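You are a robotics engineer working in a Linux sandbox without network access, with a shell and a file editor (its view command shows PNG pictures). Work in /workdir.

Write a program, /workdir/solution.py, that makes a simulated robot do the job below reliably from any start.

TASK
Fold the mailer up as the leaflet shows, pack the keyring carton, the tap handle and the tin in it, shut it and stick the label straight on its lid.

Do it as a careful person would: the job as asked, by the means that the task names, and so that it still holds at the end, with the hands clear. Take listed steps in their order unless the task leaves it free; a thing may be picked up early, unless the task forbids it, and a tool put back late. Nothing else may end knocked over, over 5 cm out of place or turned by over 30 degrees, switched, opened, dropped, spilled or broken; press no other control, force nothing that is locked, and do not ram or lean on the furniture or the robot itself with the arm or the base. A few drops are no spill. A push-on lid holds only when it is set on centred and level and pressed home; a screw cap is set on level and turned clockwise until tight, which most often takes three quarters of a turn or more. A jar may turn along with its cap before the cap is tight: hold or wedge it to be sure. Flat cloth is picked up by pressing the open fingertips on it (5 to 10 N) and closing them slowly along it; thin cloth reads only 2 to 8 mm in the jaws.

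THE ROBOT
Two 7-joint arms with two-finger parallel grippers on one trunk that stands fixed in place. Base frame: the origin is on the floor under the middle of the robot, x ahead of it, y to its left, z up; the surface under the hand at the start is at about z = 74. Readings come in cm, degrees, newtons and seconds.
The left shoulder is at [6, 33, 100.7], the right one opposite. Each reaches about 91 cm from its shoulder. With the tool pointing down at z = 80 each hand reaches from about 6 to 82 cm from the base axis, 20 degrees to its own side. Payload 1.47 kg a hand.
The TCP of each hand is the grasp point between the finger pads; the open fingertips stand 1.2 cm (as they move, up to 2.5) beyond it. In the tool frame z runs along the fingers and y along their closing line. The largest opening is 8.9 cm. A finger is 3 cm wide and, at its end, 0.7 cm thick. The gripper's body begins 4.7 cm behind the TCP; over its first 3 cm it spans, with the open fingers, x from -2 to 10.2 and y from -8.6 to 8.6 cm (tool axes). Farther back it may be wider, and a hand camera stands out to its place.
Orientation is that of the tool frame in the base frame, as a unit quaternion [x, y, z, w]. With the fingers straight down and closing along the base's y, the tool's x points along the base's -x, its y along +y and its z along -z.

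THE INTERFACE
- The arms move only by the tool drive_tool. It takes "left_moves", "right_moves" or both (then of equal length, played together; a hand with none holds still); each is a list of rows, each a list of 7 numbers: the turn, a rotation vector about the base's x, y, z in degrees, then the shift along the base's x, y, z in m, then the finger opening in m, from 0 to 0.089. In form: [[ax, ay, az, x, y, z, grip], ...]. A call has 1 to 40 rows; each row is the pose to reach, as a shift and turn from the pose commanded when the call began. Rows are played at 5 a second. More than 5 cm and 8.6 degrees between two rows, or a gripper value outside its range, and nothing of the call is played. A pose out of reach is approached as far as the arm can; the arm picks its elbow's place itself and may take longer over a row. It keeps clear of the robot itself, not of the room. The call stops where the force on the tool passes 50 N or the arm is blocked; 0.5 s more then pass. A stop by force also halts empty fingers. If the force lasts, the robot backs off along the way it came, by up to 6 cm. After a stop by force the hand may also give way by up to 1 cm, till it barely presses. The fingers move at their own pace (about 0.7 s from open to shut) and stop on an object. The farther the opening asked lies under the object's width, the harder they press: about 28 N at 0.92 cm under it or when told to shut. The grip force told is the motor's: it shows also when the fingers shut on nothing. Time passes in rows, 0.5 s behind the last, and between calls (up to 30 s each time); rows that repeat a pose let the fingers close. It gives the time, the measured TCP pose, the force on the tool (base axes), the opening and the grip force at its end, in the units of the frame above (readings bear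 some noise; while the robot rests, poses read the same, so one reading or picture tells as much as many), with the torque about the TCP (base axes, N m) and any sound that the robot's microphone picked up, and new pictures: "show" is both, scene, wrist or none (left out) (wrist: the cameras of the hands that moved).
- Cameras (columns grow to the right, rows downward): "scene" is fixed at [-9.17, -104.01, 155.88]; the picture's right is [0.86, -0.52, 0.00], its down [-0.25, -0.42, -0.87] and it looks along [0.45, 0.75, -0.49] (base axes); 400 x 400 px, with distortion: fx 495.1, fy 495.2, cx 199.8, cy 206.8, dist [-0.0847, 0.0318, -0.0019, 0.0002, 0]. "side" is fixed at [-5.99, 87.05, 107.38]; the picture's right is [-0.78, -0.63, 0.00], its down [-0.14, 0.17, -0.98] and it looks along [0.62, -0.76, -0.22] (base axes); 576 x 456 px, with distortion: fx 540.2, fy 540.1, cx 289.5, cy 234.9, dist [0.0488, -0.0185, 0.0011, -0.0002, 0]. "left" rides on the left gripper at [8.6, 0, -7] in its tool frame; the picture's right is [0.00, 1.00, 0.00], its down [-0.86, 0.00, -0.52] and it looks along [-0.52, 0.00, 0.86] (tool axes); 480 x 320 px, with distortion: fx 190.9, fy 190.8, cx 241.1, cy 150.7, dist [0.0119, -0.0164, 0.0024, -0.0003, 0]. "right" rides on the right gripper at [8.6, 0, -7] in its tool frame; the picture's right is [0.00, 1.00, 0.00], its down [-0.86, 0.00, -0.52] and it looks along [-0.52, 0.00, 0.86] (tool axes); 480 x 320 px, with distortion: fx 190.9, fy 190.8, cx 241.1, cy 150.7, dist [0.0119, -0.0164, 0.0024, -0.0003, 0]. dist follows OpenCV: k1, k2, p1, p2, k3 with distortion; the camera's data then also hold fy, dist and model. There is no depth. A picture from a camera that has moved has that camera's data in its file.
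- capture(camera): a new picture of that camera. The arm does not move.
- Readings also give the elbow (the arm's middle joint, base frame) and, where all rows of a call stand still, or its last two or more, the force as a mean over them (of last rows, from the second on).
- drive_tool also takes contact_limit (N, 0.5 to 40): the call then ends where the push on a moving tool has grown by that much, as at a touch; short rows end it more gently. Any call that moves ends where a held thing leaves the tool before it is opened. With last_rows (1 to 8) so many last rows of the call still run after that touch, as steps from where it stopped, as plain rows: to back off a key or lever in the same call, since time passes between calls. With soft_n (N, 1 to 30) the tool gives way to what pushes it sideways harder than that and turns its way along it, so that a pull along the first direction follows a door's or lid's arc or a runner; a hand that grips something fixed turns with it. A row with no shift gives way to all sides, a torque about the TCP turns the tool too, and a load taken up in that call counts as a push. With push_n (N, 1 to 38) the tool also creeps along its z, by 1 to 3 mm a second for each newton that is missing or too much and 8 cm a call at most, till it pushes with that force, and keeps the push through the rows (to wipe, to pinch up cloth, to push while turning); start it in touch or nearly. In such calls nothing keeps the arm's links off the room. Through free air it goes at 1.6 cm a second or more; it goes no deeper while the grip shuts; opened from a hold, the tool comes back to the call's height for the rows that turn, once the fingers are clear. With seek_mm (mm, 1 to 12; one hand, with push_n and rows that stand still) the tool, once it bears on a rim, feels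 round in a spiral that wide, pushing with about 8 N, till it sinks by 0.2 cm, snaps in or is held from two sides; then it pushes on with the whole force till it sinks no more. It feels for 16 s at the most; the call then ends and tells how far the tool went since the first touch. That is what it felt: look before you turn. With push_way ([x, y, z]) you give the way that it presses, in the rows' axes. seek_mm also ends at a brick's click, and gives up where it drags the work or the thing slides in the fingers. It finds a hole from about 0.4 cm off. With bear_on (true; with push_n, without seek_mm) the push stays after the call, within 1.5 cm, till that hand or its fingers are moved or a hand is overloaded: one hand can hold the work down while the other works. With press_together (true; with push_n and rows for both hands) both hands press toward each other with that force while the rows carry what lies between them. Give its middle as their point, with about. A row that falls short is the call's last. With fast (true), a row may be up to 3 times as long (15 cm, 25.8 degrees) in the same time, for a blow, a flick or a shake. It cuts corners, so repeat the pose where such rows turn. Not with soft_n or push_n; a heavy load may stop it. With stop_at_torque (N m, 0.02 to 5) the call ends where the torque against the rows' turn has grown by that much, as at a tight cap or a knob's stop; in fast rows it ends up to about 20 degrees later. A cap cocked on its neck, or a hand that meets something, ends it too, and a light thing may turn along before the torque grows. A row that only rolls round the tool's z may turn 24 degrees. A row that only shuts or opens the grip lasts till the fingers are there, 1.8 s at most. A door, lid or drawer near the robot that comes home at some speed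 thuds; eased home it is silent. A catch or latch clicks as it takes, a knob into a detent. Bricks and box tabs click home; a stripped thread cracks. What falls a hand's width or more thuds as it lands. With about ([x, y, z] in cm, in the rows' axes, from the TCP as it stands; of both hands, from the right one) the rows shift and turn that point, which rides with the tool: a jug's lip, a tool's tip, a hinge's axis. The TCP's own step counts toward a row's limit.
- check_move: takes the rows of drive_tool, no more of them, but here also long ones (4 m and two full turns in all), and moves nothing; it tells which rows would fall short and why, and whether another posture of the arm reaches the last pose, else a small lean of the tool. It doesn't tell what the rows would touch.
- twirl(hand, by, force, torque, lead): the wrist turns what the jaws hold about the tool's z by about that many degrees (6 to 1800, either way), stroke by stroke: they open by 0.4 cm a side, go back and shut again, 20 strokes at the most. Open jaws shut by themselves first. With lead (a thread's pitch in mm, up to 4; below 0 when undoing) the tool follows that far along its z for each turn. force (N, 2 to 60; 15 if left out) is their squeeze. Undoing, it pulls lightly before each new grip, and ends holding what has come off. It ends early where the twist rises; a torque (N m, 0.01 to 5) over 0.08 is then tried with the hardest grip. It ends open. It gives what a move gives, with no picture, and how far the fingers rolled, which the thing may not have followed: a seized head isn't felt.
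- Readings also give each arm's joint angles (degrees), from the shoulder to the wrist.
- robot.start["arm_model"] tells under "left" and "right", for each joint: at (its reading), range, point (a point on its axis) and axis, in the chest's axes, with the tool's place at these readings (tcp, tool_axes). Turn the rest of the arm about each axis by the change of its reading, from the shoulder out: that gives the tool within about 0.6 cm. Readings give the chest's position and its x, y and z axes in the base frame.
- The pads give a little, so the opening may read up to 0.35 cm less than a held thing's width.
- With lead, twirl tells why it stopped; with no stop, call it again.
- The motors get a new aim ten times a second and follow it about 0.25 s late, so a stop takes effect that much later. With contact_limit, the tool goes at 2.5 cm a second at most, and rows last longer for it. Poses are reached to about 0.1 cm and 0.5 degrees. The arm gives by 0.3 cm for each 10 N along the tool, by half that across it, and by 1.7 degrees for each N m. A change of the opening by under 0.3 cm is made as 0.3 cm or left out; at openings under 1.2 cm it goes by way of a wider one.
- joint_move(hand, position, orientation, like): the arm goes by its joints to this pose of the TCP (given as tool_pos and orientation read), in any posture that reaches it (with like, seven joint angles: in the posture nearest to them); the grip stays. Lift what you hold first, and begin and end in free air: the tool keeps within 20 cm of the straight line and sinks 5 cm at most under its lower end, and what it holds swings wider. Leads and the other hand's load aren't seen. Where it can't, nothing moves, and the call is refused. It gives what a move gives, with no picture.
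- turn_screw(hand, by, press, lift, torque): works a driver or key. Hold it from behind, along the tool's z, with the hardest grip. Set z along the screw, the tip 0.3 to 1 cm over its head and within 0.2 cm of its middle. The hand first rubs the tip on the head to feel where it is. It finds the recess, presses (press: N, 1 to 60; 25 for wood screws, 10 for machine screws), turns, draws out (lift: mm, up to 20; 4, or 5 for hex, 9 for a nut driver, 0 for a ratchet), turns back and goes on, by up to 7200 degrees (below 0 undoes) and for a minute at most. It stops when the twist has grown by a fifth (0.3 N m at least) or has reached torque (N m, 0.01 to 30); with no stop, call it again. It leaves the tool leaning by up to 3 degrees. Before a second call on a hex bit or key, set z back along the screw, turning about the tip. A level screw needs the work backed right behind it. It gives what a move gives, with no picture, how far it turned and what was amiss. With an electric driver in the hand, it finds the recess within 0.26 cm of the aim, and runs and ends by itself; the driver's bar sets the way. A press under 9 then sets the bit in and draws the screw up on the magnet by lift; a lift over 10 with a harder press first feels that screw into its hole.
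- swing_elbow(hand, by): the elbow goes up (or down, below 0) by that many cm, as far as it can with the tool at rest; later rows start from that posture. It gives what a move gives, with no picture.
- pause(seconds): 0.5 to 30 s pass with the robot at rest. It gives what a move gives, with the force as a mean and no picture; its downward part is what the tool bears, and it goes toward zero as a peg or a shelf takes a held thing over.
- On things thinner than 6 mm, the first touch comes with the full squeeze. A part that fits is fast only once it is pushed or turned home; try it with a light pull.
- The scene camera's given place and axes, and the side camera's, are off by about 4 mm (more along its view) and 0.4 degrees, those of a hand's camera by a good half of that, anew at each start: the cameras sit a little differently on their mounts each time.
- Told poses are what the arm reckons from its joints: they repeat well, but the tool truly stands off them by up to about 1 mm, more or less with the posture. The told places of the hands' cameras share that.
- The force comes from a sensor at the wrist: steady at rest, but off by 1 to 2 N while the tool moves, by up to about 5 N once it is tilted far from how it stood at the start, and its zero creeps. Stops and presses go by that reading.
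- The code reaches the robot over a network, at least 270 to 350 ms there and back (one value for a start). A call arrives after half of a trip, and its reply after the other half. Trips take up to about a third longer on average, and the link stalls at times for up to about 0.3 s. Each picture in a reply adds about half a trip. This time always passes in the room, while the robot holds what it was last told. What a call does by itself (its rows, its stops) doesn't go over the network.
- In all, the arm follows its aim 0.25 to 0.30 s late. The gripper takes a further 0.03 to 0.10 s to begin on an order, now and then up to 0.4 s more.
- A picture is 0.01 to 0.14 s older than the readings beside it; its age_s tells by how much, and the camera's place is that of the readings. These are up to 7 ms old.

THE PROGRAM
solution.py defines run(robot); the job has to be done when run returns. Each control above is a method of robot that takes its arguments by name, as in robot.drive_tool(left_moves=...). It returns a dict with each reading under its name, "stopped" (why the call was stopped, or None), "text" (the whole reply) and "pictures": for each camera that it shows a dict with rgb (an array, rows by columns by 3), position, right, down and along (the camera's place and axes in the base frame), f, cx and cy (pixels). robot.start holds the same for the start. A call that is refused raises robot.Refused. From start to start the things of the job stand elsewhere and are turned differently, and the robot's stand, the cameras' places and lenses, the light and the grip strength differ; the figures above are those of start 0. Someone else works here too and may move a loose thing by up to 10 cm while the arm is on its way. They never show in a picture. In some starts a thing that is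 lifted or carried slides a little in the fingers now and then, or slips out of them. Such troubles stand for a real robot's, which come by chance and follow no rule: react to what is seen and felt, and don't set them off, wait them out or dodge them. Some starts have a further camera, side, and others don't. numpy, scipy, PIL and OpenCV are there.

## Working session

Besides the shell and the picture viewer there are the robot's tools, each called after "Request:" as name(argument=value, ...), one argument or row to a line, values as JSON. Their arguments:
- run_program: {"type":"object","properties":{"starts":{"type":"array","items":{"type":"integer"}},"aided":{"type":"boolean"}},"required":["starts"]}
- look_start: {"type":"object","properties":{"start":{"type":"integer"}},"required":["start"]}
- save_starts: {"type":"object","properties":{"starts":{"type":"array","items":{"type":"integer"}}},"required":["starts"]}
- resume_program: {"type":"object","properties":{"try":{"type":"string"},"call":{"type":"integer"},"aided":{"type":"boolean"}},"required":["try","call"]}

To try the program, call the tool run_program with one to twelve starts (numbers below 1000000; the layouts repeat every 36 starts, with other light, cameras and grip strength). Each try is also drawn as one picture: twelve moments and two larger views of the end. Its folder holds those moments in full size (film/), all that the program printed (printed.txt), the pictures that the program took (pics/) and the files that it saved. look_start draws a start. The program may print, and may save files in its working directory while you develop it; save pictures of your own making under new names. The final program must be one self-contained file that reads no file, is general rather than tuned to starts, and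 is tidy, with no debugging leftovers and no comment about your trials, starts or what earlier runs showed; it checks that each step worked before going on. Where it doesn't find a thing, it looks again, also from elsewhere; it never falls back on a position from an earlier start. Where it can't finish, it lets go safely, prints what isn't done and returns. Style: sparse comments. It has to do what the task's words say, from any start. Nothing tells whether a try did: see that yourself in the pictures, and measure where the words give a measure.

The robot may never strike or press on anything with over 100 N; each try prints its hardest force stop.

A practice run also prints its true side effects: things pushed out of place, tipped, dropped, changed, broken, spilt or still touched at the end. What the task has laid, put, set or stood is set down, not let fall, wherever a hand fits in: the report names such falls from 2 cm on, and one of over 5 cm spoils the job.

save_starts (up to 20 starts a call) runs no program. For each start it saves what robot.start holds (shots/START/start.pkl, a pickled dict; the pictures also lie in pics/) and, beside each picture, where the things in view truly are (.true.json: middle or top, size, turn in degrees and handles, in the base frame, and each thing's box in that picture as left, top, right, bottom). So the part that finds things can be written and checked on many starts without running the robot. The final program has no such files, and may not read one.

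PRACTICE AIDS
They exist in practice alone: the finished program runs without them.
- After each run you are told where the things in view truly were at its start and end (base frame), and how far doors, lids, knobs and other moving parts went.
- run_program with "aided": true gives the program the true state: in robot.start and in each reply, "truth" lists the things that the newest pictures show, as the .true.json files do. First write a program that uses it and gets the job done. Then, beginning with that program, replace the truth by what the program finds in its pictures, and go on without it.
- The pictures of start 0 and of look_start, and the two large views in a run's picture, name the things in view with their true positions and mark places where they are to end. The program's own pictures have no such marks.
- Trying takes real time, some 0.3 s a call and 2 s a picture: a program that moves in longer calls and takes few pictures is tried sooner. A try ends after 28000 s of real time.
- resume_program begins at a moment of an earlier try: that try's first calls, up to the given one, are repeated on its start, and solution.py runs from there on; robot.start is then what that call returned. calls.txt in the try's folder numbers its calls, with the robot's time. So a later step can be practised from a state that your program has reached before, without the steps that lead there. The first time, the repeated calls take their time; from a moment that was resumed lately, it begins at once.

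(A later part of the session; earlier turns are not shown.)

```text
truly, at the start (base frame, cm): mailer middle [61.1, 2.2, 74.1], turned -165.0 degrees; keyring carton middle [76.7, 32.1, 74.8], turned 83.0 degrees; mailer inside top [61.2, 1.8, 74.3], turned -165.0 degrees; tap handle middle [56.7, 27.3, 74.9], turned -171.0 degrees; tin middle [53.8, 19.8, 74.9], turned -113.0 degrees; label middle [48.3, -34.8, 81.6], turned -71.0 degrees; mailer right front ear middle [48.1, 7.3, 74.1], turned to -0.0 degrees (shut 90.0, open 0.0); mailer right back ear middle [52.5, -8.9, 74.1], turned to 0.0 degrees (shut 90.0, open 0.0); mailer right inner wall middle [41.7, -3.1, 74.1], turned to -0.0 degrees (shut 90.0, open 0.0); mailer front wall middle [58.9, 10.4, 74.1], turned to 0.0 degrees (shut 90.0, open 0.0); mailer right lid wing middle [55.2, -16.9, 74.1], turned to 0.0 degrees (shut 90.0, open 0.0); mailer right wall top middle [45.2, -2.1, 74.1], turned to -0.0 degrees (shut 90.0, open 0.0); mailer right outer wall middle [48.8, -1.2, 74.1], turned to -0.0 degrees (shut 90.0, open 0.0); label feeder middle [54.1, -32.8, 77.7], turned -71.0 degrees; mailer back wall middle [63.4, -6.1, 74.1], turned to -0.0 degrees (shut 90.0, open 0.0); mailer lid middle [65.5, -14.2, 74.1], turned to -0.0 degrees (shut 90.0, open 0.0)
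truly, at the end (base frame, cm): mailer middle [49.3, 10.6, 74.1], turned -87.0 degrees; keyring carton middle [49.6, 10.5, 75.1], turned 2.0 degrees; mailer inside top [49.7, 10.6, 74.3], turned -87.0 degrees; tap handle middle [48.3, 10.6, 78.7], turned -94.0 degrees; tin middle [48.7, 10.8, 76.9], turned -51.0 degrees; label middle [48.3, -34.8, 81.6], turned -71.0 degrees; mailer right lid wing middle [51.7, 2.6, 85.5], turned to 92.2 degrees (shut 90.0, open 0.0); mailer left lid wing middle [50.9, 18.8, 85.5], turned to 91.3 degrees (shut 90.0, open 0.0); mailer right wall top middle [49.7, 1.6, 80.9], turned to 92.0 degrees (shut 90.0, open 0.0); mailer left wall top middle [48.9, 19.6, 80.9], turned to 93.3 degrees (shut 90.0, open 0.0); mailer tuck flap middle [50.2, 10.7, 91.6], turned to 68.3 degrees (shut 90.0, open 0.0); mailer right front ear middle [46.8, 1.5, 77.4], turned to 89.5 degrees (shut 90.0, open 0.0); mailer left front ear middle [46.0, 19.5, 77.4], turned to 89.5 degrees (shut 90.0, open 0.0); mailer right outer wall middle [49.7, 1.3, 77.6], turned to 89.6 degrees (shut 90.0, open 0.0); mailer left outer wall middle [48.8, 20.0, 77.6], turned to 89.6 degrees (shut 90.0, open 0.0); mailer right inner wall middle [49.7, 2.0, 77.6], turned to 87.4 degrees (shut 90.0, open 0.0)
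truly, parts that move: mailer right front ear turns from 90 (shut) to 0 (open) degrees: -0 at the start, -0 to 172 on the way, 89.5 at the end; mailer right back ear turns from 90 (shut) to 0 (open) degrees: 0 at the start, -71.3 to 160.1 on the way, 89.5 at the end; mailer right inner wall turns from 90 (shut) to 0 (open) degrees: -0 at the start, -0.1 to 108.1 on the way, 87.4 at the end; mailer front wall turns from 90 (shut) to 0 (open) degrees: 0 at the start, 0 to 130.1 on the way, 89.5 at the end; mailer right lid wing turns from 90 (shut) to 0 (open) degrees: 0 at the start, 0 to 167.9 on the way, 92.2 at the end; mailer right wall top turns from 90 (shut) to 0 (open) degrees: -0 at the start, -1.1 to 98.6 on the way, 92 at the end; mailer right outer wall turns from 90 (shut) to 0 (open) degrees: -0 at the start, -0.8 to 90.4 on the way, 89.6 at the end; mailer back wall turns from 90 (shut) to 0 (open) degrees: -0 at the start, -0 to 160.4 on the way, 90.4 at the end
1134 Stopped, because the lid doesn't stay shut. Not done: shutting the lid, labelling.

start 35: the program ran to its end; ended at 1058 s after 587 calls; force stops 2, the hardest at 50 N; side effects: none; picture: runs/060_start35/film.png
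truly, at the start (base frame, cm): mailer middle [56.0, -13.0, 74.1], turned -102.0 degrees; keyring carton middle [74.3, 12.3, 74.8], turned -136.0 degrees; mailer inside top [56.4, -13.0, 74.3], turned -102.0 degrees; tap handle middle [55.4, 22.1, 74.9], turned -75.0 degrees; tin middle [46.3, 15.3, 74.9], turned 63.0 degrees; label middle [71.9, -47.4, 81.6], turned -51.0 degrees; mailer right wall top middle [52.6, -29.1, 74.1], turned to -0.0 degrees (shut 90.0, open 0.0); mailer right inner wall middle [51.8, -32.7, 74.1], turned to -0.0 degrees (shut 90.0, open 0.0); mailer right outer wall middle [53.4, -25.4, 74.1], turned to -0.0 degrees (shut 90.0, open 0.0); mailer right back ear middle [61.9, -25.7, 74.1], turned to 0.0 degrees (shut 90.0, open 0.0); mailer right front ear middle [45.4, -22.2, 74.1], turned to -0.0 degrees (shut 90.0, open 0.0); mailer right lid wing middle [70.3, -26.9, 74.1], turned to 0.0 degrees (shut 90.0, open 0.0); mailer back wall middle [64.4, -14.7, 74.1], turned to -0.0 degrees (shut 90.0, open 0.0); mailer front wall middle [47.7, -11.2, 74.1], turned to 0.0 degrees (shut 90.0, open 0.0); label feeder middle [76.6, -43.5, 77.7], turned -51.0 degrees; mailer left front ear middle [50.1, -0.2, 74.1], turned to -0.0 degrees (shut 90.0, open 0.0)
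truly, at the end (base frame, cm): mailer middle [53.6, -6.8, 74.1], turned -105.0 degrees; keyring carton middle [54.4, -6.3, 75.1], turned 166.0 degrees; mailer inside top [54.0, -6.9, 74.3], turned -105.0 degrees; tap handle middle [56.7, -9.7, 76.9], turned -108.0 degrees; tin middle [53.0, -5.7, 76.9], turned 56.0 degrees; label middle [71.9, -47.4, 81.6], turned -51.0 degrees; mailer right wall top middle [51.2, -15.5, 80.9], turned to 91.4 degrees (shut 90.0, open 0.0); mailer left wall top middle [55.9, 1.9, 80.9], turned to 91.5 degrees (shut 90.0, open 0.0); mailer right front ear middle [48.4, -14.8, 77.4], turned to 89.5 degrees (shut 90.0, open 0.0); mailer right outer wall middle [51.2, -15.8, 77.6], turned to 89.6 degrees (shut 90.0, open 0.0); mailer right lid wing middle [51.6, -14.5, 78.4], turned to 95.5 degrees (shut 90.0, open 0.0); mailer left front ear middle [53.1, 2.6, 77.4], turned to 89.4 degrees (shut 90.0, open 0.0); mailer right inner wall middle [51.3, -15.2, 77.6], turned to 88.0 degrees (shut 90.0, open 0.0); mailer left outer wall middle [56.0, 2.2, 77.6], turned to 89.6 degrees (shut 90.0, open 0.0); mailer left lid wing middle [55.8, 0.9, 78.4], turned to 94.7 degrees (shut 90.0, open 0.0); mailer left inner wall middle [55.8, 1.5, 77.6], turned to 87.9 degrees (shut 90.0, open 0.0)
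truly, parts that move: mailer right wall top turns from 90 (shut) to 0 (open) degrees: -0 at the start, -1 to 99.3 on the way, 91.4 at the end; mailer right inner wall turns from 90 (shut) to 0 (open) degrees: -0 at the start, -0 to 109.7 on the way, 88 at the end; mailer right outer wall turns from 90 (shut) to 0 (open) degrees: -0 at the start, -0 to 90.4 on the way, 89.6 at the end; mailer right back ear turns from 90 (shut) to 0 (open) degrees: 0 at the start, -49.2 to 169.6 on the way, 89.5 at the end; mailer right front ear turns from 90 (shut) to 0 (open) degrees: -0 at the start, -0 to 168.6 on the way, 89.5 at the end; mailer right lid wing turns from 90 (shut) to 0 (open) degrees: 0 at the start, 0 to 171.8 on the way, 95.5 at the end; mailer back wall turns from 90 (shut) to 0 (open) degrees: -0 at the start, -0 to 154.7 on the way, 90.9 at the end; mailer front wall turns from 90 (shut) to 0 (open) degrees: 0 at the start, 0 to 133.2 on the way, 89.5 at the end
1057 Stopped, because the lid doesn't stay shut. Not done: shutting the lid, labelling.

start 3: the program ran to its end; ended at 962 s after 506 calls; force stops 0; side effects: none; picture: runs/060_start3/film.png
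truly, at the start (base frame, cm): mailer middle [57.7, 13.0, 74.1], turned -64.0 degrees; keyring carton middle [60.6, 46.0, 74.8], turned 128.0 degrees; mailer inside top [58.0, 13.2, 74.3], turned -64.0 degrees; tap handle middle [77.8, 49.0, 74.9], turned -71.0 degrees; tin middle [83.6, 36.9, 74.9], turned -82.0 degrees; label middle [74.5, -15.8, 81.6], turned -63.0 degrees; mailer right front ear middle [55.1, -0.8, 74.1], turned to -0.0 degrees (shut 90.0, open 0.0); mailer front wall middle [50.0, 9.3, 74.1], turned to 0.0 degrees (shut 90.0, open 0.0); mailer right outer wall middle [63.3, 1.6, 74.1], turned to -0.0 degrees (shut 90.0, open 0.0); mailer right wall top middle [65.0, -1.8, 74.1], turned to -0.0 degrees (shut 90.0, open 0.0); mailer left inner wall middle [48.7, 31.1, 74.1], turned to -0.0 degrees (shut 90.0, open 0.0); mailer right inner wall middle [66.6, -5.0, 74.1], turned to -0.0 degrees (shut 90.0, open 0.0); mailer left wall top middle [50.4, 27.8, 74.1], turned to -0.0 degrees (shut 90.0, open 0.0); mailer left outer wall middle [52.0, 24.5, 74.1], turned to -0.0 degrees (shut 90.0, open 0.0); mailer left front ear middle [45.1, 19.4, 74.1], turned to -0.0 degrees (shut 90.0, open 0.0); mailer left back ear middle [60.2, 26.9, 74.1], turned to 0.0 degrees (shut 90.0, open 0.0)
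truly, at the end (base frame, cm): mailer middle [50.3, 6.7, 74.1], turned -89.0 degrees; keyring carton middle [51.0, 6.3, 75.1], turned 1.0 degrees; mailer inside top [50.7, 6.7, 74.3], turned -89.0 degrees; tap handle middle [48.5, 6.8, 78.7], turned -106.0 degrees; tin middle [50.3, 6.7, 76.9], turned -80.0 degrees; label middle [74.5, -15.8, 81.6], turned -63.0 degrees; mailer left lid wing middle [52.5, 14.8, 85.8], turned to 93.1 degrees (shut 90.0, open 0.0); mailer right lid wing middle [52.8, -1.4, 85.8], turned to 91.9 degrees (shut 90.0, open 0.0); mailer left wall top middle [50.1, 15.7, 80.9], turned to 92.8 degrees (shut 90.0, open 0.0); mailer right wall top middle [50.5, -2.3, 80.9], turned to 92.1 degrees (shut 90.0, open 0.0); mailer tuck flap middle [52.2, 6.7, 92.2], turned to 61.6 degrees (shut 90.0, open 0.0); mailer left front ear middle [47.2, 15.6, 77.4], turned to 89.5 degrees (shut 90.0, open 0.0); mailer right front ear middle [47.6, -2.4, 77.4], turned to 89.5 degrees (shut 90.0, open 0.0); mailer left outer wall middle [50.1, 16.0, 77.6], turned to 89.6 degrees (shut 90.0, open 0.0); mailer right outer wall middle [50.5, -2.7, 77.6], turned to 89.6 degrees (shut 90.0, open 0.0); mailer left inner wall middle [50.1, 15.3, 77.6], turned to 86.6 degrees (shut 90.0, open 0.0)
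truly, parts that move: mailer right front ear turns from 90 (shut) to 0 (open) degrees: -0 at the start, -0 to 168.6 on the way, 89.5 at the end; mailer front wall turns from 90 (shut) to 0 (open) degrees: 0 at the start, -0.1 to 133 on the way, 89.7 at the end; mailer right outer wall turns from 90 (shut) to 0 (open) degrees: -0 at the start, -0.4 to 90.4 on the way, 89.6 at the end; mailer right wall top turns from 90 (shut) to 0 (open) degrees: -0 at the start, -1 to 99.2 on the way, 92.1 at the end; mailer left inner wall turns from 90 (shut) to 0 (open) degrees: -0 at the start, -0 to 107.3 on the way, 86.6 at the end; mailer right inner wall turns from 90 (shut) to 0 (open) degrees: -0 at the start, -0 to 109.4 on the way, 87.3 at the end; mailer left wall top turns from 90 (shut) to 0 (open) degrees: -0 at the start, -1 to 99.2 on the way, 92.8 at the end; mailer left outer wall turns from 90 (shut) to 0 (open) degrees: -0 at the start, -0.1 to 90.4 on the way, 89.6 at the end
962 Stopped, because the lid doesn't stay shut. Not done: shutting the lid, labelling.

start 0: the program ran to its end; ended at 1069 s after 533 calls; force stops 3, the hardest at 50 N; side effects: none; picture: runs/060_start0/film.png
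truly, at the start (base frame, cm): mailer middle [41.9, -0.4, 74.1], turned -100.0 degrees; keyring carton middle [64.9, 17.5, 74.8], turned 1.0 degrees; mailer inside top [42.3, -0.4, 74.3], turned -100.0 degrees; tap handle middle [52.5, 32.3, 74.9], turned 118.0 degrees; tin middle [35.6, 27.1, 74.9], turned 21.0 degrees; label middle [54.5, -34.6, 81.6], turned -61.0 degrees; mailer right outer wall middle [39.7, -12.9, 74.1], turned to -0.0 degrees (shut 90.0, open 0.0); mailer left inner wall middle [45.3, 19.5, 74.1], turned to -0.0 degrees (shut 90.0, open 0.0); mailer right front ear middle [31.7, -10.0, 74.1], turned to -0.0 degrees (shut 90.0, open 0.0); mailer right wall top middle [39.0, -16.6, 74.1], turned to -0.0 degrees (shut 90.0, open 0.0); mailer right inner wall middle [38.4, -20.2, 74.1], turned to -0.0 degrees (shut 90.0, open 0.0); mailer left wall top middle [44.7, 15.9, 74.1], turned to -0.0 degrees (shut 90.0, open 0.0); mailer right back ear middle [48.2, -12.9, 74.1], turned to 0.0 degrees (shut 90.0, open 0.0); mailer front wall middle [33.5, 1.1, 74.1], turned to 0.0 degrees (shut 90.0, open 0.0); mailer back wall middle [50.3, -1.8, 74.1], turned to -0.0 degrees (shut 90.0, open 0.0); mailer left outer wall middle [44.1, 12.2, 74.1], turned to -0.0 degrees (shut 90.0, open 0.0)
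truly, at the end (base frame, cm): mailer middle [46.3, 7.8, 74.1], turned -89.0 degrees; keyring carton middle [47.0, 7.4, 75.1], turned 1.0 degrees; mailer inside top [46.7, 7.8, 74.3], turned -89.0 degrees; tap handle middle [45.8, 7.2, 78.7], turned 92.0 degrees; tin middle [46.0, 7.6, 76.9], turned 23.0 degrees; label middle [54.5, -34.6, 81.6], turned -61.0 degrees; mailer right lid wing middle [48.6, -0.3, 85.6], turned to 90.9 degrees (shut 90.0, open 0.0); mailer left lid wing middle [48.3, 15.9, 85.6], turned to 92.4 degrees (shut 90.0, open 0.0); mailer right wall top middle [46.4, -1.2, 80.9], turned to 91.6 degrees (shut 90.0, open 0.0); mailer left wall top middle [46.1, 16.8, 80.9], turned to 93.2 degrees (shut 90.0, open 0.0); mailer tuck flap middle [47.4, 7.8, 91.5], turned to 72.4 degrees (shut 90.0, open 0.0); mailer right front ear middle [43.5, -1.3, 77.4], turned to 89.4 degrees (shut 90.0, open 0.0); mailer left front ear middle [43.2, 16.8, 77.4], turned to 89.5 degrees (shut 90.0, open 0.0); mailer right outer wall middle [46.4, -1.6, 77.6], turned to 89.6 degrees (shut 90.0, open 0.0); mailer left outer wall middle [46.1, 17.1, 77.6], turned to 89.6 degrees (shut 90.0, open 0.0); mailer right inner wall middle [46.4, -0.8, 77.6], turned to 87.8 degrees (shut 90.0, open 0.0)
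truly, parts that move: mailer right outer wall turns from 90 (shut) to 0 (open) degrees: -0 at the start, -0.6 to 90.4 on the way, 89.6 at the end; mailer left inner wall turns from 90 (shut) to 0 (open) degrees: -0 at the start, -0 to 108.5 on the way, 86.2 at the end; mailer right front ear turns from 90 (shut) to 0 (open) degrees: -0 at the start, -0 to 170.2 on the way, 89.4 at the end; mailer right wall top turns from 90 (shut) to 0 (open) degrees: -0 at the start, -0.9 to 99.2 on the way, 91.6 at the end; mailer right inner wall turns from 90 (shut) to 0 (open) degrees: -0 at the start, -0 to 109.4 on the way, 87.8 at the end; mailer left wall top turns from 90 (shut) to 0 (open) degrees: -0 at the start, -1 to 99.2 on the way, 93.2 at the end; mailer right back ear turns from 90 (shut) to 0 (open) degrees: 0 at the start, -74.6 to 162.1 on the way, 89.5 at the end; mailer front wall turns from 90 (shut) to 0 (open) degrees: 0 at the start, 0 to 131.9 on the way, 89.5 at the end
1069 Stopped, because the lid doesn't stay shut. Not done: shutting the lid, labelling.

start 24: the program ran to its end; ended at 966 s after 493 calls; force stops 0; side effects: none; picture: runs/060_start24/film.png
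truly, at the start (base frame, cm): mailer middle [46.1, 0.5, 74.1], turned -88.0 degrees; keyring carton middle [74.3, 19.4, 74.8], turned -31.0 degrees; mailer inside top [46.5, 0.5, 74.3], turned -88.0 degrees; tap handle middle [49.0, 35.2, 74.9], turned 17.0 degrees; tin middle [56.3, 21.4, 74.9], turned 36.0 degrees; label middle [60.1, -34.8, 81.6], turned -126.0 degrees; mailer right wall top middle [46.7, -16.0, 74.1], turned to -0.0 degrees (shut 90.0, open 0.0); mailer right inner wall middle [46.9, -19.6, 74.1], turned to -0.0 degrees (shut 90.0, open 0.0); mailer right outer wall middle [46.6, -12.2, 74.1], turned to -0.0 degrees (shut 90.0, open 0.0); mailer right front ear middle [38.1, -11.1, 74.1], turned to -0.0 degrees (shut 90.0, open 0.0); mailer right back ear middle [54.9, -10.4, 74.1], turned to 0.0 degrees (shut 90.0, open 0.0); mailer left inner wall middle [45.3, 20.6, 74.1], turned to -0.0 degrees (shut 90.0, open 0.0); mailer left wall top middle [45.4, 17.0, 74.1], turned to -0.0 degrees (shut 90.0, open 0.0); mailer left outer wall middle [45.6, 13.2, 74.1], turned to -0.0 degrees (shut 90.0, open 0.0); mailer left front ear middle [37.2, 11.4, 74.1], turned to -0.0 degrees (shut 90.0, open 0.0); mailer front wall middle [37.6, 0.2, 74.1], turned to -0.0 degrees (shut 90.0, open 0.0)
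truly, at the end (base frame, cm): mailer middle [45.7, 0.5, 74.1], turned -83.0 degrees; keyring carton middle [46.0, 0.2, 75.1], turned 8.0 degrees; mailer inside top [46.1, 0.5, 74.3], turned -83.0 degrees; tap handle middle [41.9, 2.0, 77.3], turned 95.0 degrees; tin middle [46.1, 0.2, 76.9], turned 39.0 degrees; label middle [60.1, -34.8, 81.6], turned -126.0 degrees; mailer right lid wing middle [48.7, -7.4, 85.6], turned to 91.0 degrees (shut 90.0, open 0.0); mailer left lid wing middle [46.7, 8.9, 85.6], turned to 89.7 degrees (shut 90.0, open 0.0); mailer right wall top middle [46.8, -8.5, 80.9], turned to 92.2 degrees (shut 90.0, open 0.0); mailer left wall top middle [44.6, 9.4, 80.9], turned to 92.4 degrees (shut 90.0, open 0.0); mailer tuck flap middle [46.7, 0.6, 91.7], turned to 67.9 degrees (shut 90.0, open 0.0); mailer right front ear middle [43.9, -8.8, 77.4], turned to 89.5 degrees (shut 90.0, open 0.0); mailer left front ear middle [41.7, 9.1, 77.4], turned to 89.5 degrees (shut 90.0, open 0.0); mailer right outer wall middle [46.8, -8.8, 77.6], turned to 89.6 degrees (shut 90.0, open 0.0); mailer left outer wall middle [44.5, 9.8, 77.6], turned to 89.6 degrees (shut 90.0, open 0.0); mailer right inner wall middle [46.7, -8.1, 77.6], turned to 87.2 degrees (shut 90.0, open 0.0)
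truly, parts that move: mailer right wall top turns from 90 (shut) to 0 (open) degrees: -0 at the start, -1 to 99.1 on the way, 92.2 at the end; mailer right inner wall turns from 90 (shut) to 0 (open) degrees: -0 at the start, -0 to 110.7 on the way, 87.2 at the end; mailer right outer wall turns from 90 (shut) to 0 (open) degrees: -0 at the start, -0.7 to 90.4 on the way, 89.6 at the end; mailer right front ear turns from 90 (shut) to 0 (open) degrees: -0 at the start, -0 to 172 on the way, 89.5 at the end; mailer right back ear turns from 90 (shut) to 0 (open) degrees: 0 at the start, -74.6 to 159.6 on the way, 89.5 at the end; mailer left inner wall turns from 90 (shut) to 0 (open) degrees: -0 at the start, -0 to 109.8 on the way, 87 at the end; mailer left wall top turns from 90 (shut) to 0 (open) degrees: -0 at the start, -1 to 99.1 on the way, 92.4 at the end; mailer left outer wall turns from 90 (shut) to 0 (open) degrees: -0 at the start, -0 to 90.4 on the way, 89.6 at the end
966 Stopped, because the lid doesn't stay shut. Not done: shutting the lid, labelling.

start 1: the program ran to its end; ended at 1004 s after 511 calls; force stops 1, the hardest at 50 N; side effects: none; picture: runs/060_start1/film.png
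truly, at the start (base frame, cm): mailer middle [46.5, -10.5, 74.1], turned -90.0 degrees; keyring carton middle [53.1, 44.8, 74.8], turned -97.0 degrees; mailer inside top [46.9, -10.5, 74.3], turned -90.0 degrees; tap handle middle [60.2, 21.6, 74.9], turned -161.0 degrees; tin middle [42.0, 24.7, 74.9], turned -23.0 degrees; label middle [62.3, -32.5, 81.6], turned -116.0 degrees; mailer front wall middle [38.0, -10.6, 74.1], turned to 0.0 degrees (shut 90.0, open 0.0); mailer right outer wall middle [46.6, -23.2, 74.1], turned to -0.0 degrees (shut 90.0, open 0.0); mailer right front ear middle [38.2, -21.8, 74.1], turned to -0.0 degrees (shut 90.0, open 0.0); mailer back wall middle [55.1, -10.4, 74.1], turned to -0.0 degrees (shut 90.0, open 0.0); mailer right wall top middle [46.7, -27.0, 74.1], turned to -0.0 degrees (shut 90.0, open 0.0); mailer right back ear middle [55.0, -21.7, 74.1], turned to 0.0 degrees (shut 90.0, open 0.0); mailer left front ear middle [38.0, 0.7, 74.1], turned to -0.0 degrees (shut 90.0, open 0.0); mailer left outer wall middle [46.4, 2.3, 74.1], turned to -0.0 degrees (shut 90.0, open 0.0); mailer right inner wall middle [46.7, -30.6, 74.1], turned to -0.0 degrees (shut 90.0, open 0.0); mailer left back ear middle [54.8, 0.9, 74.1], turned to 0.0 degrees (shut 90.0, open 0.0)
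truly, at the end (base frame, cm): mailer middle [41.4, -3.8, 74.1], turned -89.0 degrees; keyring carton middle [41.9, -3.8, 75.1], turned 180.0 degrees; mailer inside top [41.8, -3.8, 74.3], turned -89.0 degrees; tap handle middle [40.6, -3.8, 78.7], turned -91.0 degrees; tin middle [41.1, -3.8, 76.9], turned -21.0 degrees; label middle [62.3, -32.5, 81.6], turned -116.0 degrees; mailer right lid wing middle [43.5, -11.9, 85.6], turned to 92.9 degrees (shut 90.0, open 0.0); mailer left lid wing middle [43.3, 4.4, 85.6], turned to 90.8 degrees (shut 90.0, open 0.0); mailer right wall top middle [41.5, -12.8, 80.9], turned to 92.6 degrees (shut 90.0, open 0.0); mailer left wall top middle [41.2, 5.2, 80.9], turned to 93.0 degrees (shut 90.0, open 0.0); mailer tuck flap middle [42.5, -3.8, 91.7], turned to 68.0 degrees (shut 90.0, open 0.0); mailer right front ear middle [38.6, -12.9, 77.4], turned to 89.5 degrees (shut 90.0, open 0.0); mailer left front ear middle [38.4, 5.2, 77.4], turned to 89.5 degrees (shut 90.0, open 0.0); mailer right outer wall middle [41.5, -13.2, 77.6], turned to 89.6 degrees (shut 90.0, open 0.0); mailer left outer wall middle [41.2, 5.5, 77.6], turned to 89.6 degrees (shut 90.0, open 0.0); mailer right inner wall middle [41.5, -12.4, 77.6], turned to 86.7 degrees (shut 90.0, open 0.0)
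truly, parts that move: mailer front wall turns from 90 (shut) to 0 (open) degrees: 0 at the start, 0 to 130.8 on the way, 90 at the end; mailer right outer wall turns from 90 (shut) to 0 (open) degrees: -0 at the start, -0.2 to 90.4 on the way, 89.6 at the end; mailer right front ear turns from 90 (shut) to 0 (open) degrees: -0 at the start, -0 to 172 on the way, 89.5 at the end; mailer back wall turns from 90 (shut) to 0 (open) degrees: -0 at the start, -0 to 157.8 on the way, 91.1 at the end; mailer right wall top turns from 90 (shut) to 0 (open) degrees: -0 at the start, -1 to 99.1 on the way, 92.6 at the end; mailer right back ear turns from 90 (shut) to 0 (open) degrees: 0 at the start, -63.2 to 161.6 on the way, 89.5 at the end; mailer left front ear turns from 90 (shut) to 0 (open) degrees: -0 at the start, -0 to 171.5 on the way, 89.5 at the end; mailer left outer wall turns from 90 (shut) to 0 (open) degrees: -0 at the start, -0 to 90.4 on the way, 89.6 at the end
1004 Stopped, because the lid doesn't stay shut. Not done: shutting the lid, labelling.

start 7: the program ran to its end; ended at 1026 s after 516 calls; force stops 1, the hardest at 50 N; side effects: none; picture: runs/060_start7/film.png
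truly, at the start (base frame, cm): mailer middle [53.5, -7.3, 74.1], turned -83.0 degrees; keyring carton middle [70.0, 27.2, 74.8], turned -178.0 degrees; mailer inside top [53.9, -7.3, 74.3], turned -83.0 degrees; tap handle middle [60.5, 17.7, 74.9], turned 100.0 degrees; tin middle [52.2, 26.8, 74.9], turned -50.0 degrees; label middle [48.7, -45.7, 81.6], turned -60.0 degrees; mailer left inner wall middle [51.2, 12.7, 74.1], turned to -0.0 degrees (shut 90.0, open 0.0); mailer left wall top middle [51.6, 9.1, 74.1], turned to -0.0 degrees (shut 90.0, open 0.0); mailer right front ear middle [46.5, -19.5, 74.1], turned to -0.0 degrees (shut 90.0, open 0.0); mailer left front ear middle [43.9, 2.9, 74.1], turned to -0.0 degrees (shut 90.0, open 0.0); mailer left outer wall middle [52.1, 5.3, 74.1], turned to -0.0 degrees (shut 90.0, open 0.0); mailer front wall middle [45.1, -8.3, 74.1], turned to 0.0 degrees (shut 90.0, open 0.0); mailer right outer wall middle [55.0, -20.0, 74.1], turned to -0.0 degrees (shut 90.0, open 0.0); mailer right wall top middle [55.4, -23.7, 74.1], turned to -0.0 degrees (shut 90.0, open 0.0); mailer right inner wall middle [55.9, -27.3, 74.1], turned to -0.0 degrees (shut 90.0, open 0.0); mailer left back ear middle [60.6, 4.8, 74.1], turned to 0.0 degrees (shut 90.0, open 0.0)
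truly, at the end (base frame, cm): mailer middle [50.3, 8.6, 74.1], turned -87.0 degrees; keyring carton middle [51.0, 8.1, 75.1], turned -177.0 degrees; mailer inside top [50.7, 8.6, 74.3], turned -87.0 degrees; tap handle middle [49.8, 8.0, 78.7], turned 93.0 degrees; tin middle [49.9, 8.2, 76.9], turned -50.0 degrees; label middle [48.7, -45.7, 81.6], turned -60.0 degrees; mailer left lid wing middle [51.9, 16.8, 85.6], turned to 93.1 degrees (shut 90.0, open 0.0); mailer right lid wing middle [52.9, 0.6, 85.6], turned to 91.0 degrees (shut 90.0, open 0.0); mailer left wall top middle [49.7, 17.6, 80.9], turned to 93.7 degrees (shut 90.0, open 0.0); mailer right wall top middle [50.8, -0.4, 80.9], turned to 92.4 degrees (shut 90.0, open 0.0); mailer tuck flap middle [51.6, 8.7, 92.0], turned to 62.6 degrees (shut 90.0, open 0.0); mailer left front ear middle [46.9, 17.4, 77.4], turned to 89.5 degrees (shut 90.0, open 0.0); mailer right front ear middle [47.9, -0.6, 77.4], turned to 89.5 degrees (shut 90.0, open 0.0); mailer left outer wall middle [49.7, 17.9, 77.6], turned to 89.6 degrees (shut 90.0, open 0.0); mailer right outer wall middle [50.8, -0.7, 77.6], turned to 89.6 degrees (shut 90.0, open 0.0); mailer left inner wall middle [49.8, 17.2, 77.6], turned to 85.7 degrees (shut 90.0, open 0.0)
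truly, parts that move: mailer left inner wall turns from 90 (shut) to 0 (open) degrees: -0 at the start, -0 to 109.9 on the way, 85.7 at the end; mailer left wall top turns from 90 (shut) to 0 (open) degrees: -0 at the start, -0.9 to 99 on the way, 93.7 at the end; mailer right front ear turns from 90 (shut) to 0 (open) degrees: -0 at the start, -0 to 168 on the way, 89.5 at the end; mailer left front ear turns from 90 (shut) to 0 (open) degrees: -0 at the start, -0 to 172 on the way, 89.5 at the end; mailer left outer wall turns from 90 (shut) to 0 (open) degrees: -0 at the start, -0 to 90.4 on the way, 89.6 at the end; mailer front wall turns from 90 (shut) to 0 (open) degrees: 0 at the start, 0 to 131.5 on the way, 89.8 at the end; mailer right outer wall turns from 90 (shut) to 0 (open) degrees: -0 at the start, -0.2 to 90.4 on the way, 89.6 at the end; mailer right wall top turns from 90 (shut) to 0 (open) degrees: -0 at the start, -1 to 99.1 on the way, 92.4 at the end
1026 Stopped, because the lid doesn't stay shut. Not done: shutting the lid, labelling.

start 16: the program ran to its end; ended at 451 s after 232 calls; force stops 1, the hardest at 50 N; side effects: none; picture: runs/060_start16/film.png
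truly, at the start (base frame, cm): mailer middle [50.2, 0.1, 74.1], turned -47.0 degrees; keyring carton middle [73.6, 27.9, 74.8], turned 82.0 degrees; mailer inside top [50.5, 0.4, 74.3], turned -47.0 degrees; tap handle middle [57.6, 43.0, 74.9], turned -43.0 degrees; tin middle [44.3, 34.0, 74.9], turned 143.0 degrees; label middle [40.6, -26.4, 81.6], turned -106.0 degrees; mailer left lid wing middle [55.3, 19.5, 74.1], turned to 0.0 degrees (shut 90.0, open 0.0); mailer left back ear middle [48.7, 14.1, 74.1], turned to 0.0 degrees (shut 90.0, open 0.0); mailer left inner wall middle [36.5, 14.9, 74.1], turned to -0.0 degrees (shut 90.0, open 0.0); mailer left wall top middle [39.0, 12.2, 74.1], turned to -0.0 degrees (shut 90.0, open 0.0); mailer left outer wall middle [41.6, 9.5, 74.1], turned to -0.0 degrees (shut 90.0, open 0.0); label feeder middle [46.5, -28.1, 77.7], turned -106.0 degrees; mailer right front ear middle [51.7, -13.8, 74.1], turned to -0.0 degrees (shut 90.0, open 0.0); mailer front wall middle [44.0, -5.7, 74.1], turned to 0.0 degrees (shut 90.0, open 0.0); mailer lid middle [62.7, 11.6, 74.1], turned to -0.0 degrees (shut 90.0, open 0.0); mailer back wall middle [56.5, 6.0, 74.1], turned to -0.0 degrees (shut 90.0, open 0.0)
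truly, at the end (base frame, cm): mailer middle [40.6, 17.1, 74.2], turned -83.0 degrees; keyring carton middle [64.2, 53.9, 74.8], turned 83.0 degrees; mailer inside top [41.0, 17.1, 74.3], turned -83.0 degrees; tap handle middle [57.6, 43.0, 74.9], turned -43.0 degrees; tin middle [46.0, 47.9, 74.9], turned 143.0 degrees; label middle [40.6, -26.4, 81.6], turned -106.0 degrees; mailer right front ear middle [34.0, 5.0, 75.9], turned to 0.2 degrees (shut 90.0, open 0.0); mailer left front ear middle [31.4, 27.3, 75.9], turned to 0.6 degrees (shut 90.0, open 0.0); mailer right inner wall middle [42.9, -2.9, 74.2], turned to 0.1 degrees (shut 90.0, open 0.0); mailer left inner wall middle [38.3, 37.1, 74.2], turned to 0.4 degrees (shut 90.0, open 0.0); mailer right wall top middle [42.5, 0.7, 74.2], turned to -0.1 degrees (shut 90.0, open 0.0); mailer left wall top middle [38.7, 33.4, 74.2], turned to -0.4 degrees (shut 90.0, open 0.0); mailer right outer wall middle [42.1, 4.4, 74.2], turned to 0.0 degrees (shut 90.0, open 0.0); mailer left outer wall middle [39.1, 29.7, 74.2], turned to 0.0 degrees (shut 90.0, open 0.0); mailer right back ear middle [49.8, 6.8, 75.7], turned to 0.4 degrees (shut 90.0, open 0.0); mailer left back ear middle [47.2, 29.2, 75.7], turned to 0.3 degrees (shut 90.0, open 0.0)
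truly, parts that move: mailer left lid wing turns from 90 (shut) to 0 (open) degrees: 0 at the start, 0 to 17 on the way, 4.1 at the end; mailer left back ear turns from 90 (shut) to 0 (open) degrees: 0 at the start, -0.1 to 0.4 on the way, 0.3 at the end; mailer left inner wall turns from 90 (shut) to 0 (open) degrees: -0 at the start, -0.1 to 0.9 on the way, 0.4 at the end; mailer left wall top turns from 90 (shut) to 0 (open) degrees: -0 at the start, -0.8 to 0.1 on the way, -0.4 at the end; mailer left outer wall turns from 90 (shut) to 0 (open) degrees: -0 at the start, -0 to 0.4 on the way, 0 at the end; mailer right front ear turns from 90 (shut) to 0 (open) degrees: -0 at the start, -0 to 0.3 on the way, 0.2 at the end; mailer front wall turns from 90 (shut) to 0 (open) degrees: 0 at the start, 0 to 67.4 on the way, 31.8 at the end; mailer lid turns from 90 (shut) to 0 (open) degrees: -0 at the start, -3.6 to 10.1 on the way, 0.4 at the end
450 Stopped, because the crease back doesn't stay bent. Not done: folding the mailer, packing, shutting the lid, labelling.

start 30: the program ran to its end; ended at 989 s after 493 calls; force stops 0; side effects: none; picture: runs/060_start30/film.png
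truly, at the start (base frame, cm): mailer middle [54.5, -2.2, 74.1], turned -116.0 degrees; keyring carton middle [62.2, 35.0, 74.8], turned 60.0 degrees; mailer inside top [54.8, -2.4, 74.3], turned -116.0 degrees; tap handle middle [45.6, 30.2, 74.9], turned -73.0 degrees; tin middle [41.7, 16.9, 74.9], turned 2.0 degrees; label middle [66.9, -35.0, 81.6], turned -97.0 degrees; mailer right wall top middle [47.1, -17.0, 74.1], turned to -0.0 degrees (shut 90.0, open 0.0); mailer right outer wall middle [48.8, -13.6, 74.1], turned to -0.0 degrees (shut 90.0, open 0.0); mailer right inner wall middle [45.5, -20.2, 74.1], turned to -0.0 degrees (shut 90.0, open 0.0); mailer right front ear middle [41.9, -8.6, 74.1], turned to -0.0 degrees (shut 90.0, open 0.0); mailer right back ear middle [57.0, -16.0, 74.1], turned to 0.0 degrees (shut 90.0, open 0.0); mailer left front ear middle [51.9, 11.6, 74.1], turned to -0.0 degrees (shut 90.0, open 0.0); mailer front wall middle [46.8, 1.6, 74.1], turned to 0.0 degrees (shut 90.0, open 0.0); mailer left inner wall middle [63.4, 15.8, 74.1], turned to -0.0 degrees (shut 90.0, open 0.0); mailer left wall top middle [61.8, 12.6, 74.1], turned to -0.0 degrees (shut 90.0, open 0.0); mailer back wall middle [62.1, -6.0, 74.1], turned to -0.0 degrees (shut 90.0, open 0.0)
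truly, at the end (base frame, cm): mailer middle [46.7, 2.6, 74.1], turned -89.0 degrees; keyring carton middle [47.3, 2.2, 75.1], turned 1.0 degrees; mailer inside top [47.1, 2.6, 74.3], turned -89.0 degrees; tap handle middle [45.2, 2.6, 78.7], turned -100.0 degrees; tin middle [46.5, 2.6, 76.9], turned 4.0 degrees; label middle [66.9, -35.0, 81.6], turned -97.0 degrees; mailer right lid wing middle [49.0, -5.5, 85.6], turned to 91.3 degrees (shut 90.0, open 0.0); mailer left lid wing middle [48.6, 10.7, 85.6], turned to 92.4 degrees (shut 90.0, open 0.0); mailer right wall top middle [47.0, -6.4, 80.9], turned to 91.7 degrees (shut 90.0, open 0.0); mailer left wall top middle [46.5, 11.6, 80.9], turned to 93.1 degrees (shut 90.0, open 0.0); mailer tuck flap middle [47.9, 2.6, 92.0], turned to 62.5 degrees (shut 90.0, open 0.0); mailer right front ear middle [44.1, -6.5, 77.4], turned to 89.5 degrees (shut 90.0, open 0.0); mailer left front ear middle [43.6, 11.5, 77.4], turned to 89.5 degrees (shut 90.0, open 0.0); mailer right outer wall middle [47.0, -6.8, 77.6], turned to 89.6 degrees (shut 90.0, open 0.0); mailer left outer wall middle [46.5, 11.9, 77.6], turned to 89.6 degrees (shut 90.0, open 0.0); mailer right inner wall middle [46.9, -6.1, 77.6], turned to 87.7 degrees (shut 90.0, open 0.0)
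truly, parts that move: mailer right wall top turns from 90 (shut) to 0 (open) degrees: -0 at the start, -1 to 99.2 on the way, 91.7 at the end; mailer right outer wall turns from 90 (shut) to 0 (open) degrees: -0 at the start, -1 to 90.4 on the way, 89.6 at the end; mailer right inner wall turns from 90 (shut) to 0 (open) degrees: -0 at the start, -0 to 110.3 on the way, 87.7 at the end; mailer right front ear turns from 90 (shut) to 0 (open) degrees: -0 at the start, -0 to 172 on the way, 89.5 at the end; mailer right back ear turns from 90 (shut) to 0 (open) degrees: 0 at the start, -58.3 to 161.5 on the way, 89.5 at the end; mailer left front ear turns from 90 (shut) to 0 (open) degrees: -0 at the start, -0 to 171.1 on the way, 89.5 at the end; mailer front wall turns from 90 (shut) to 0 (open) degrees: 0 at the start, 0 to 130.4 on the way, 89.7 at the end; mailer left inner wall turns from 90 (shut) to 0 (open) degrees: -0 at the start, -0 to 109.9 on the way, 86.3 at the end
989 Stopped, because the lid doesn't stay shut. Not done: shutting the lid, labelling.
```

```bash
cd /workdir; for d in runs/060_*; do echo "== ${d#*_} $(grep -c OVERRIDE $d/log.txt)ov $(grep -c Trouble $d/log.txt)tr $(tail -1 $d/log.txt | cut -c1-110)"; done
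```

```text
== start0 2ov 7tr 1069 Stopped, because the lid doesn't stay shut. Not done: shutting the lid, labelling.
== start1 2ov 5tr 1004 Stopped, because the lid doesn't stay shut. Not done: shutting the lid, labelling.
== start14 2ov 9tr 1329 Stopped, because the lid doesn't stay shut. Not done: shutting the lid, labelling.
== start16 1ov 5tr 450 Stopped, because the crease back doesn't stay bent. Not done: folding the mailer, packing, shutting the li
== start17 1ov 8tr 977 Stopped, because the crease ('inner', -1) doesn't stay bent. Not done: folding the mailer, packing, shutti
== start21 2ov 7tr 1134 Stopped, because the lid doesn't stay shut. Not done: shutting the lid, labelling.
== start24 3ov 5tr 966 Stopped, because the lid doesn't stay shut. Not done: shutting the lid, labelling.
== start3 2ov 5tr 962 Stopped, because the lid doesn't stay shut. Not done: shutting the lid, labelling.
== start30 2ov 4tr 989 Stopped, because the lid doesn't stay shut. Not done: shutting the lid, labelling.
== start35 3ov 5tr 1057 Stopped, because the lid doesn't stay shut. Not done: shutting the lid, labelling.
== start7 2ov 5tr 1026 Stopped, because the lid doesn't stay shut. Not done: shutting the lid, labelling.
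== start9 0ov 5tr 1137 Stopped, because the crease ('inner', 1) doesn't stay bent. Not done: folding the mailer, packing, shutti
```

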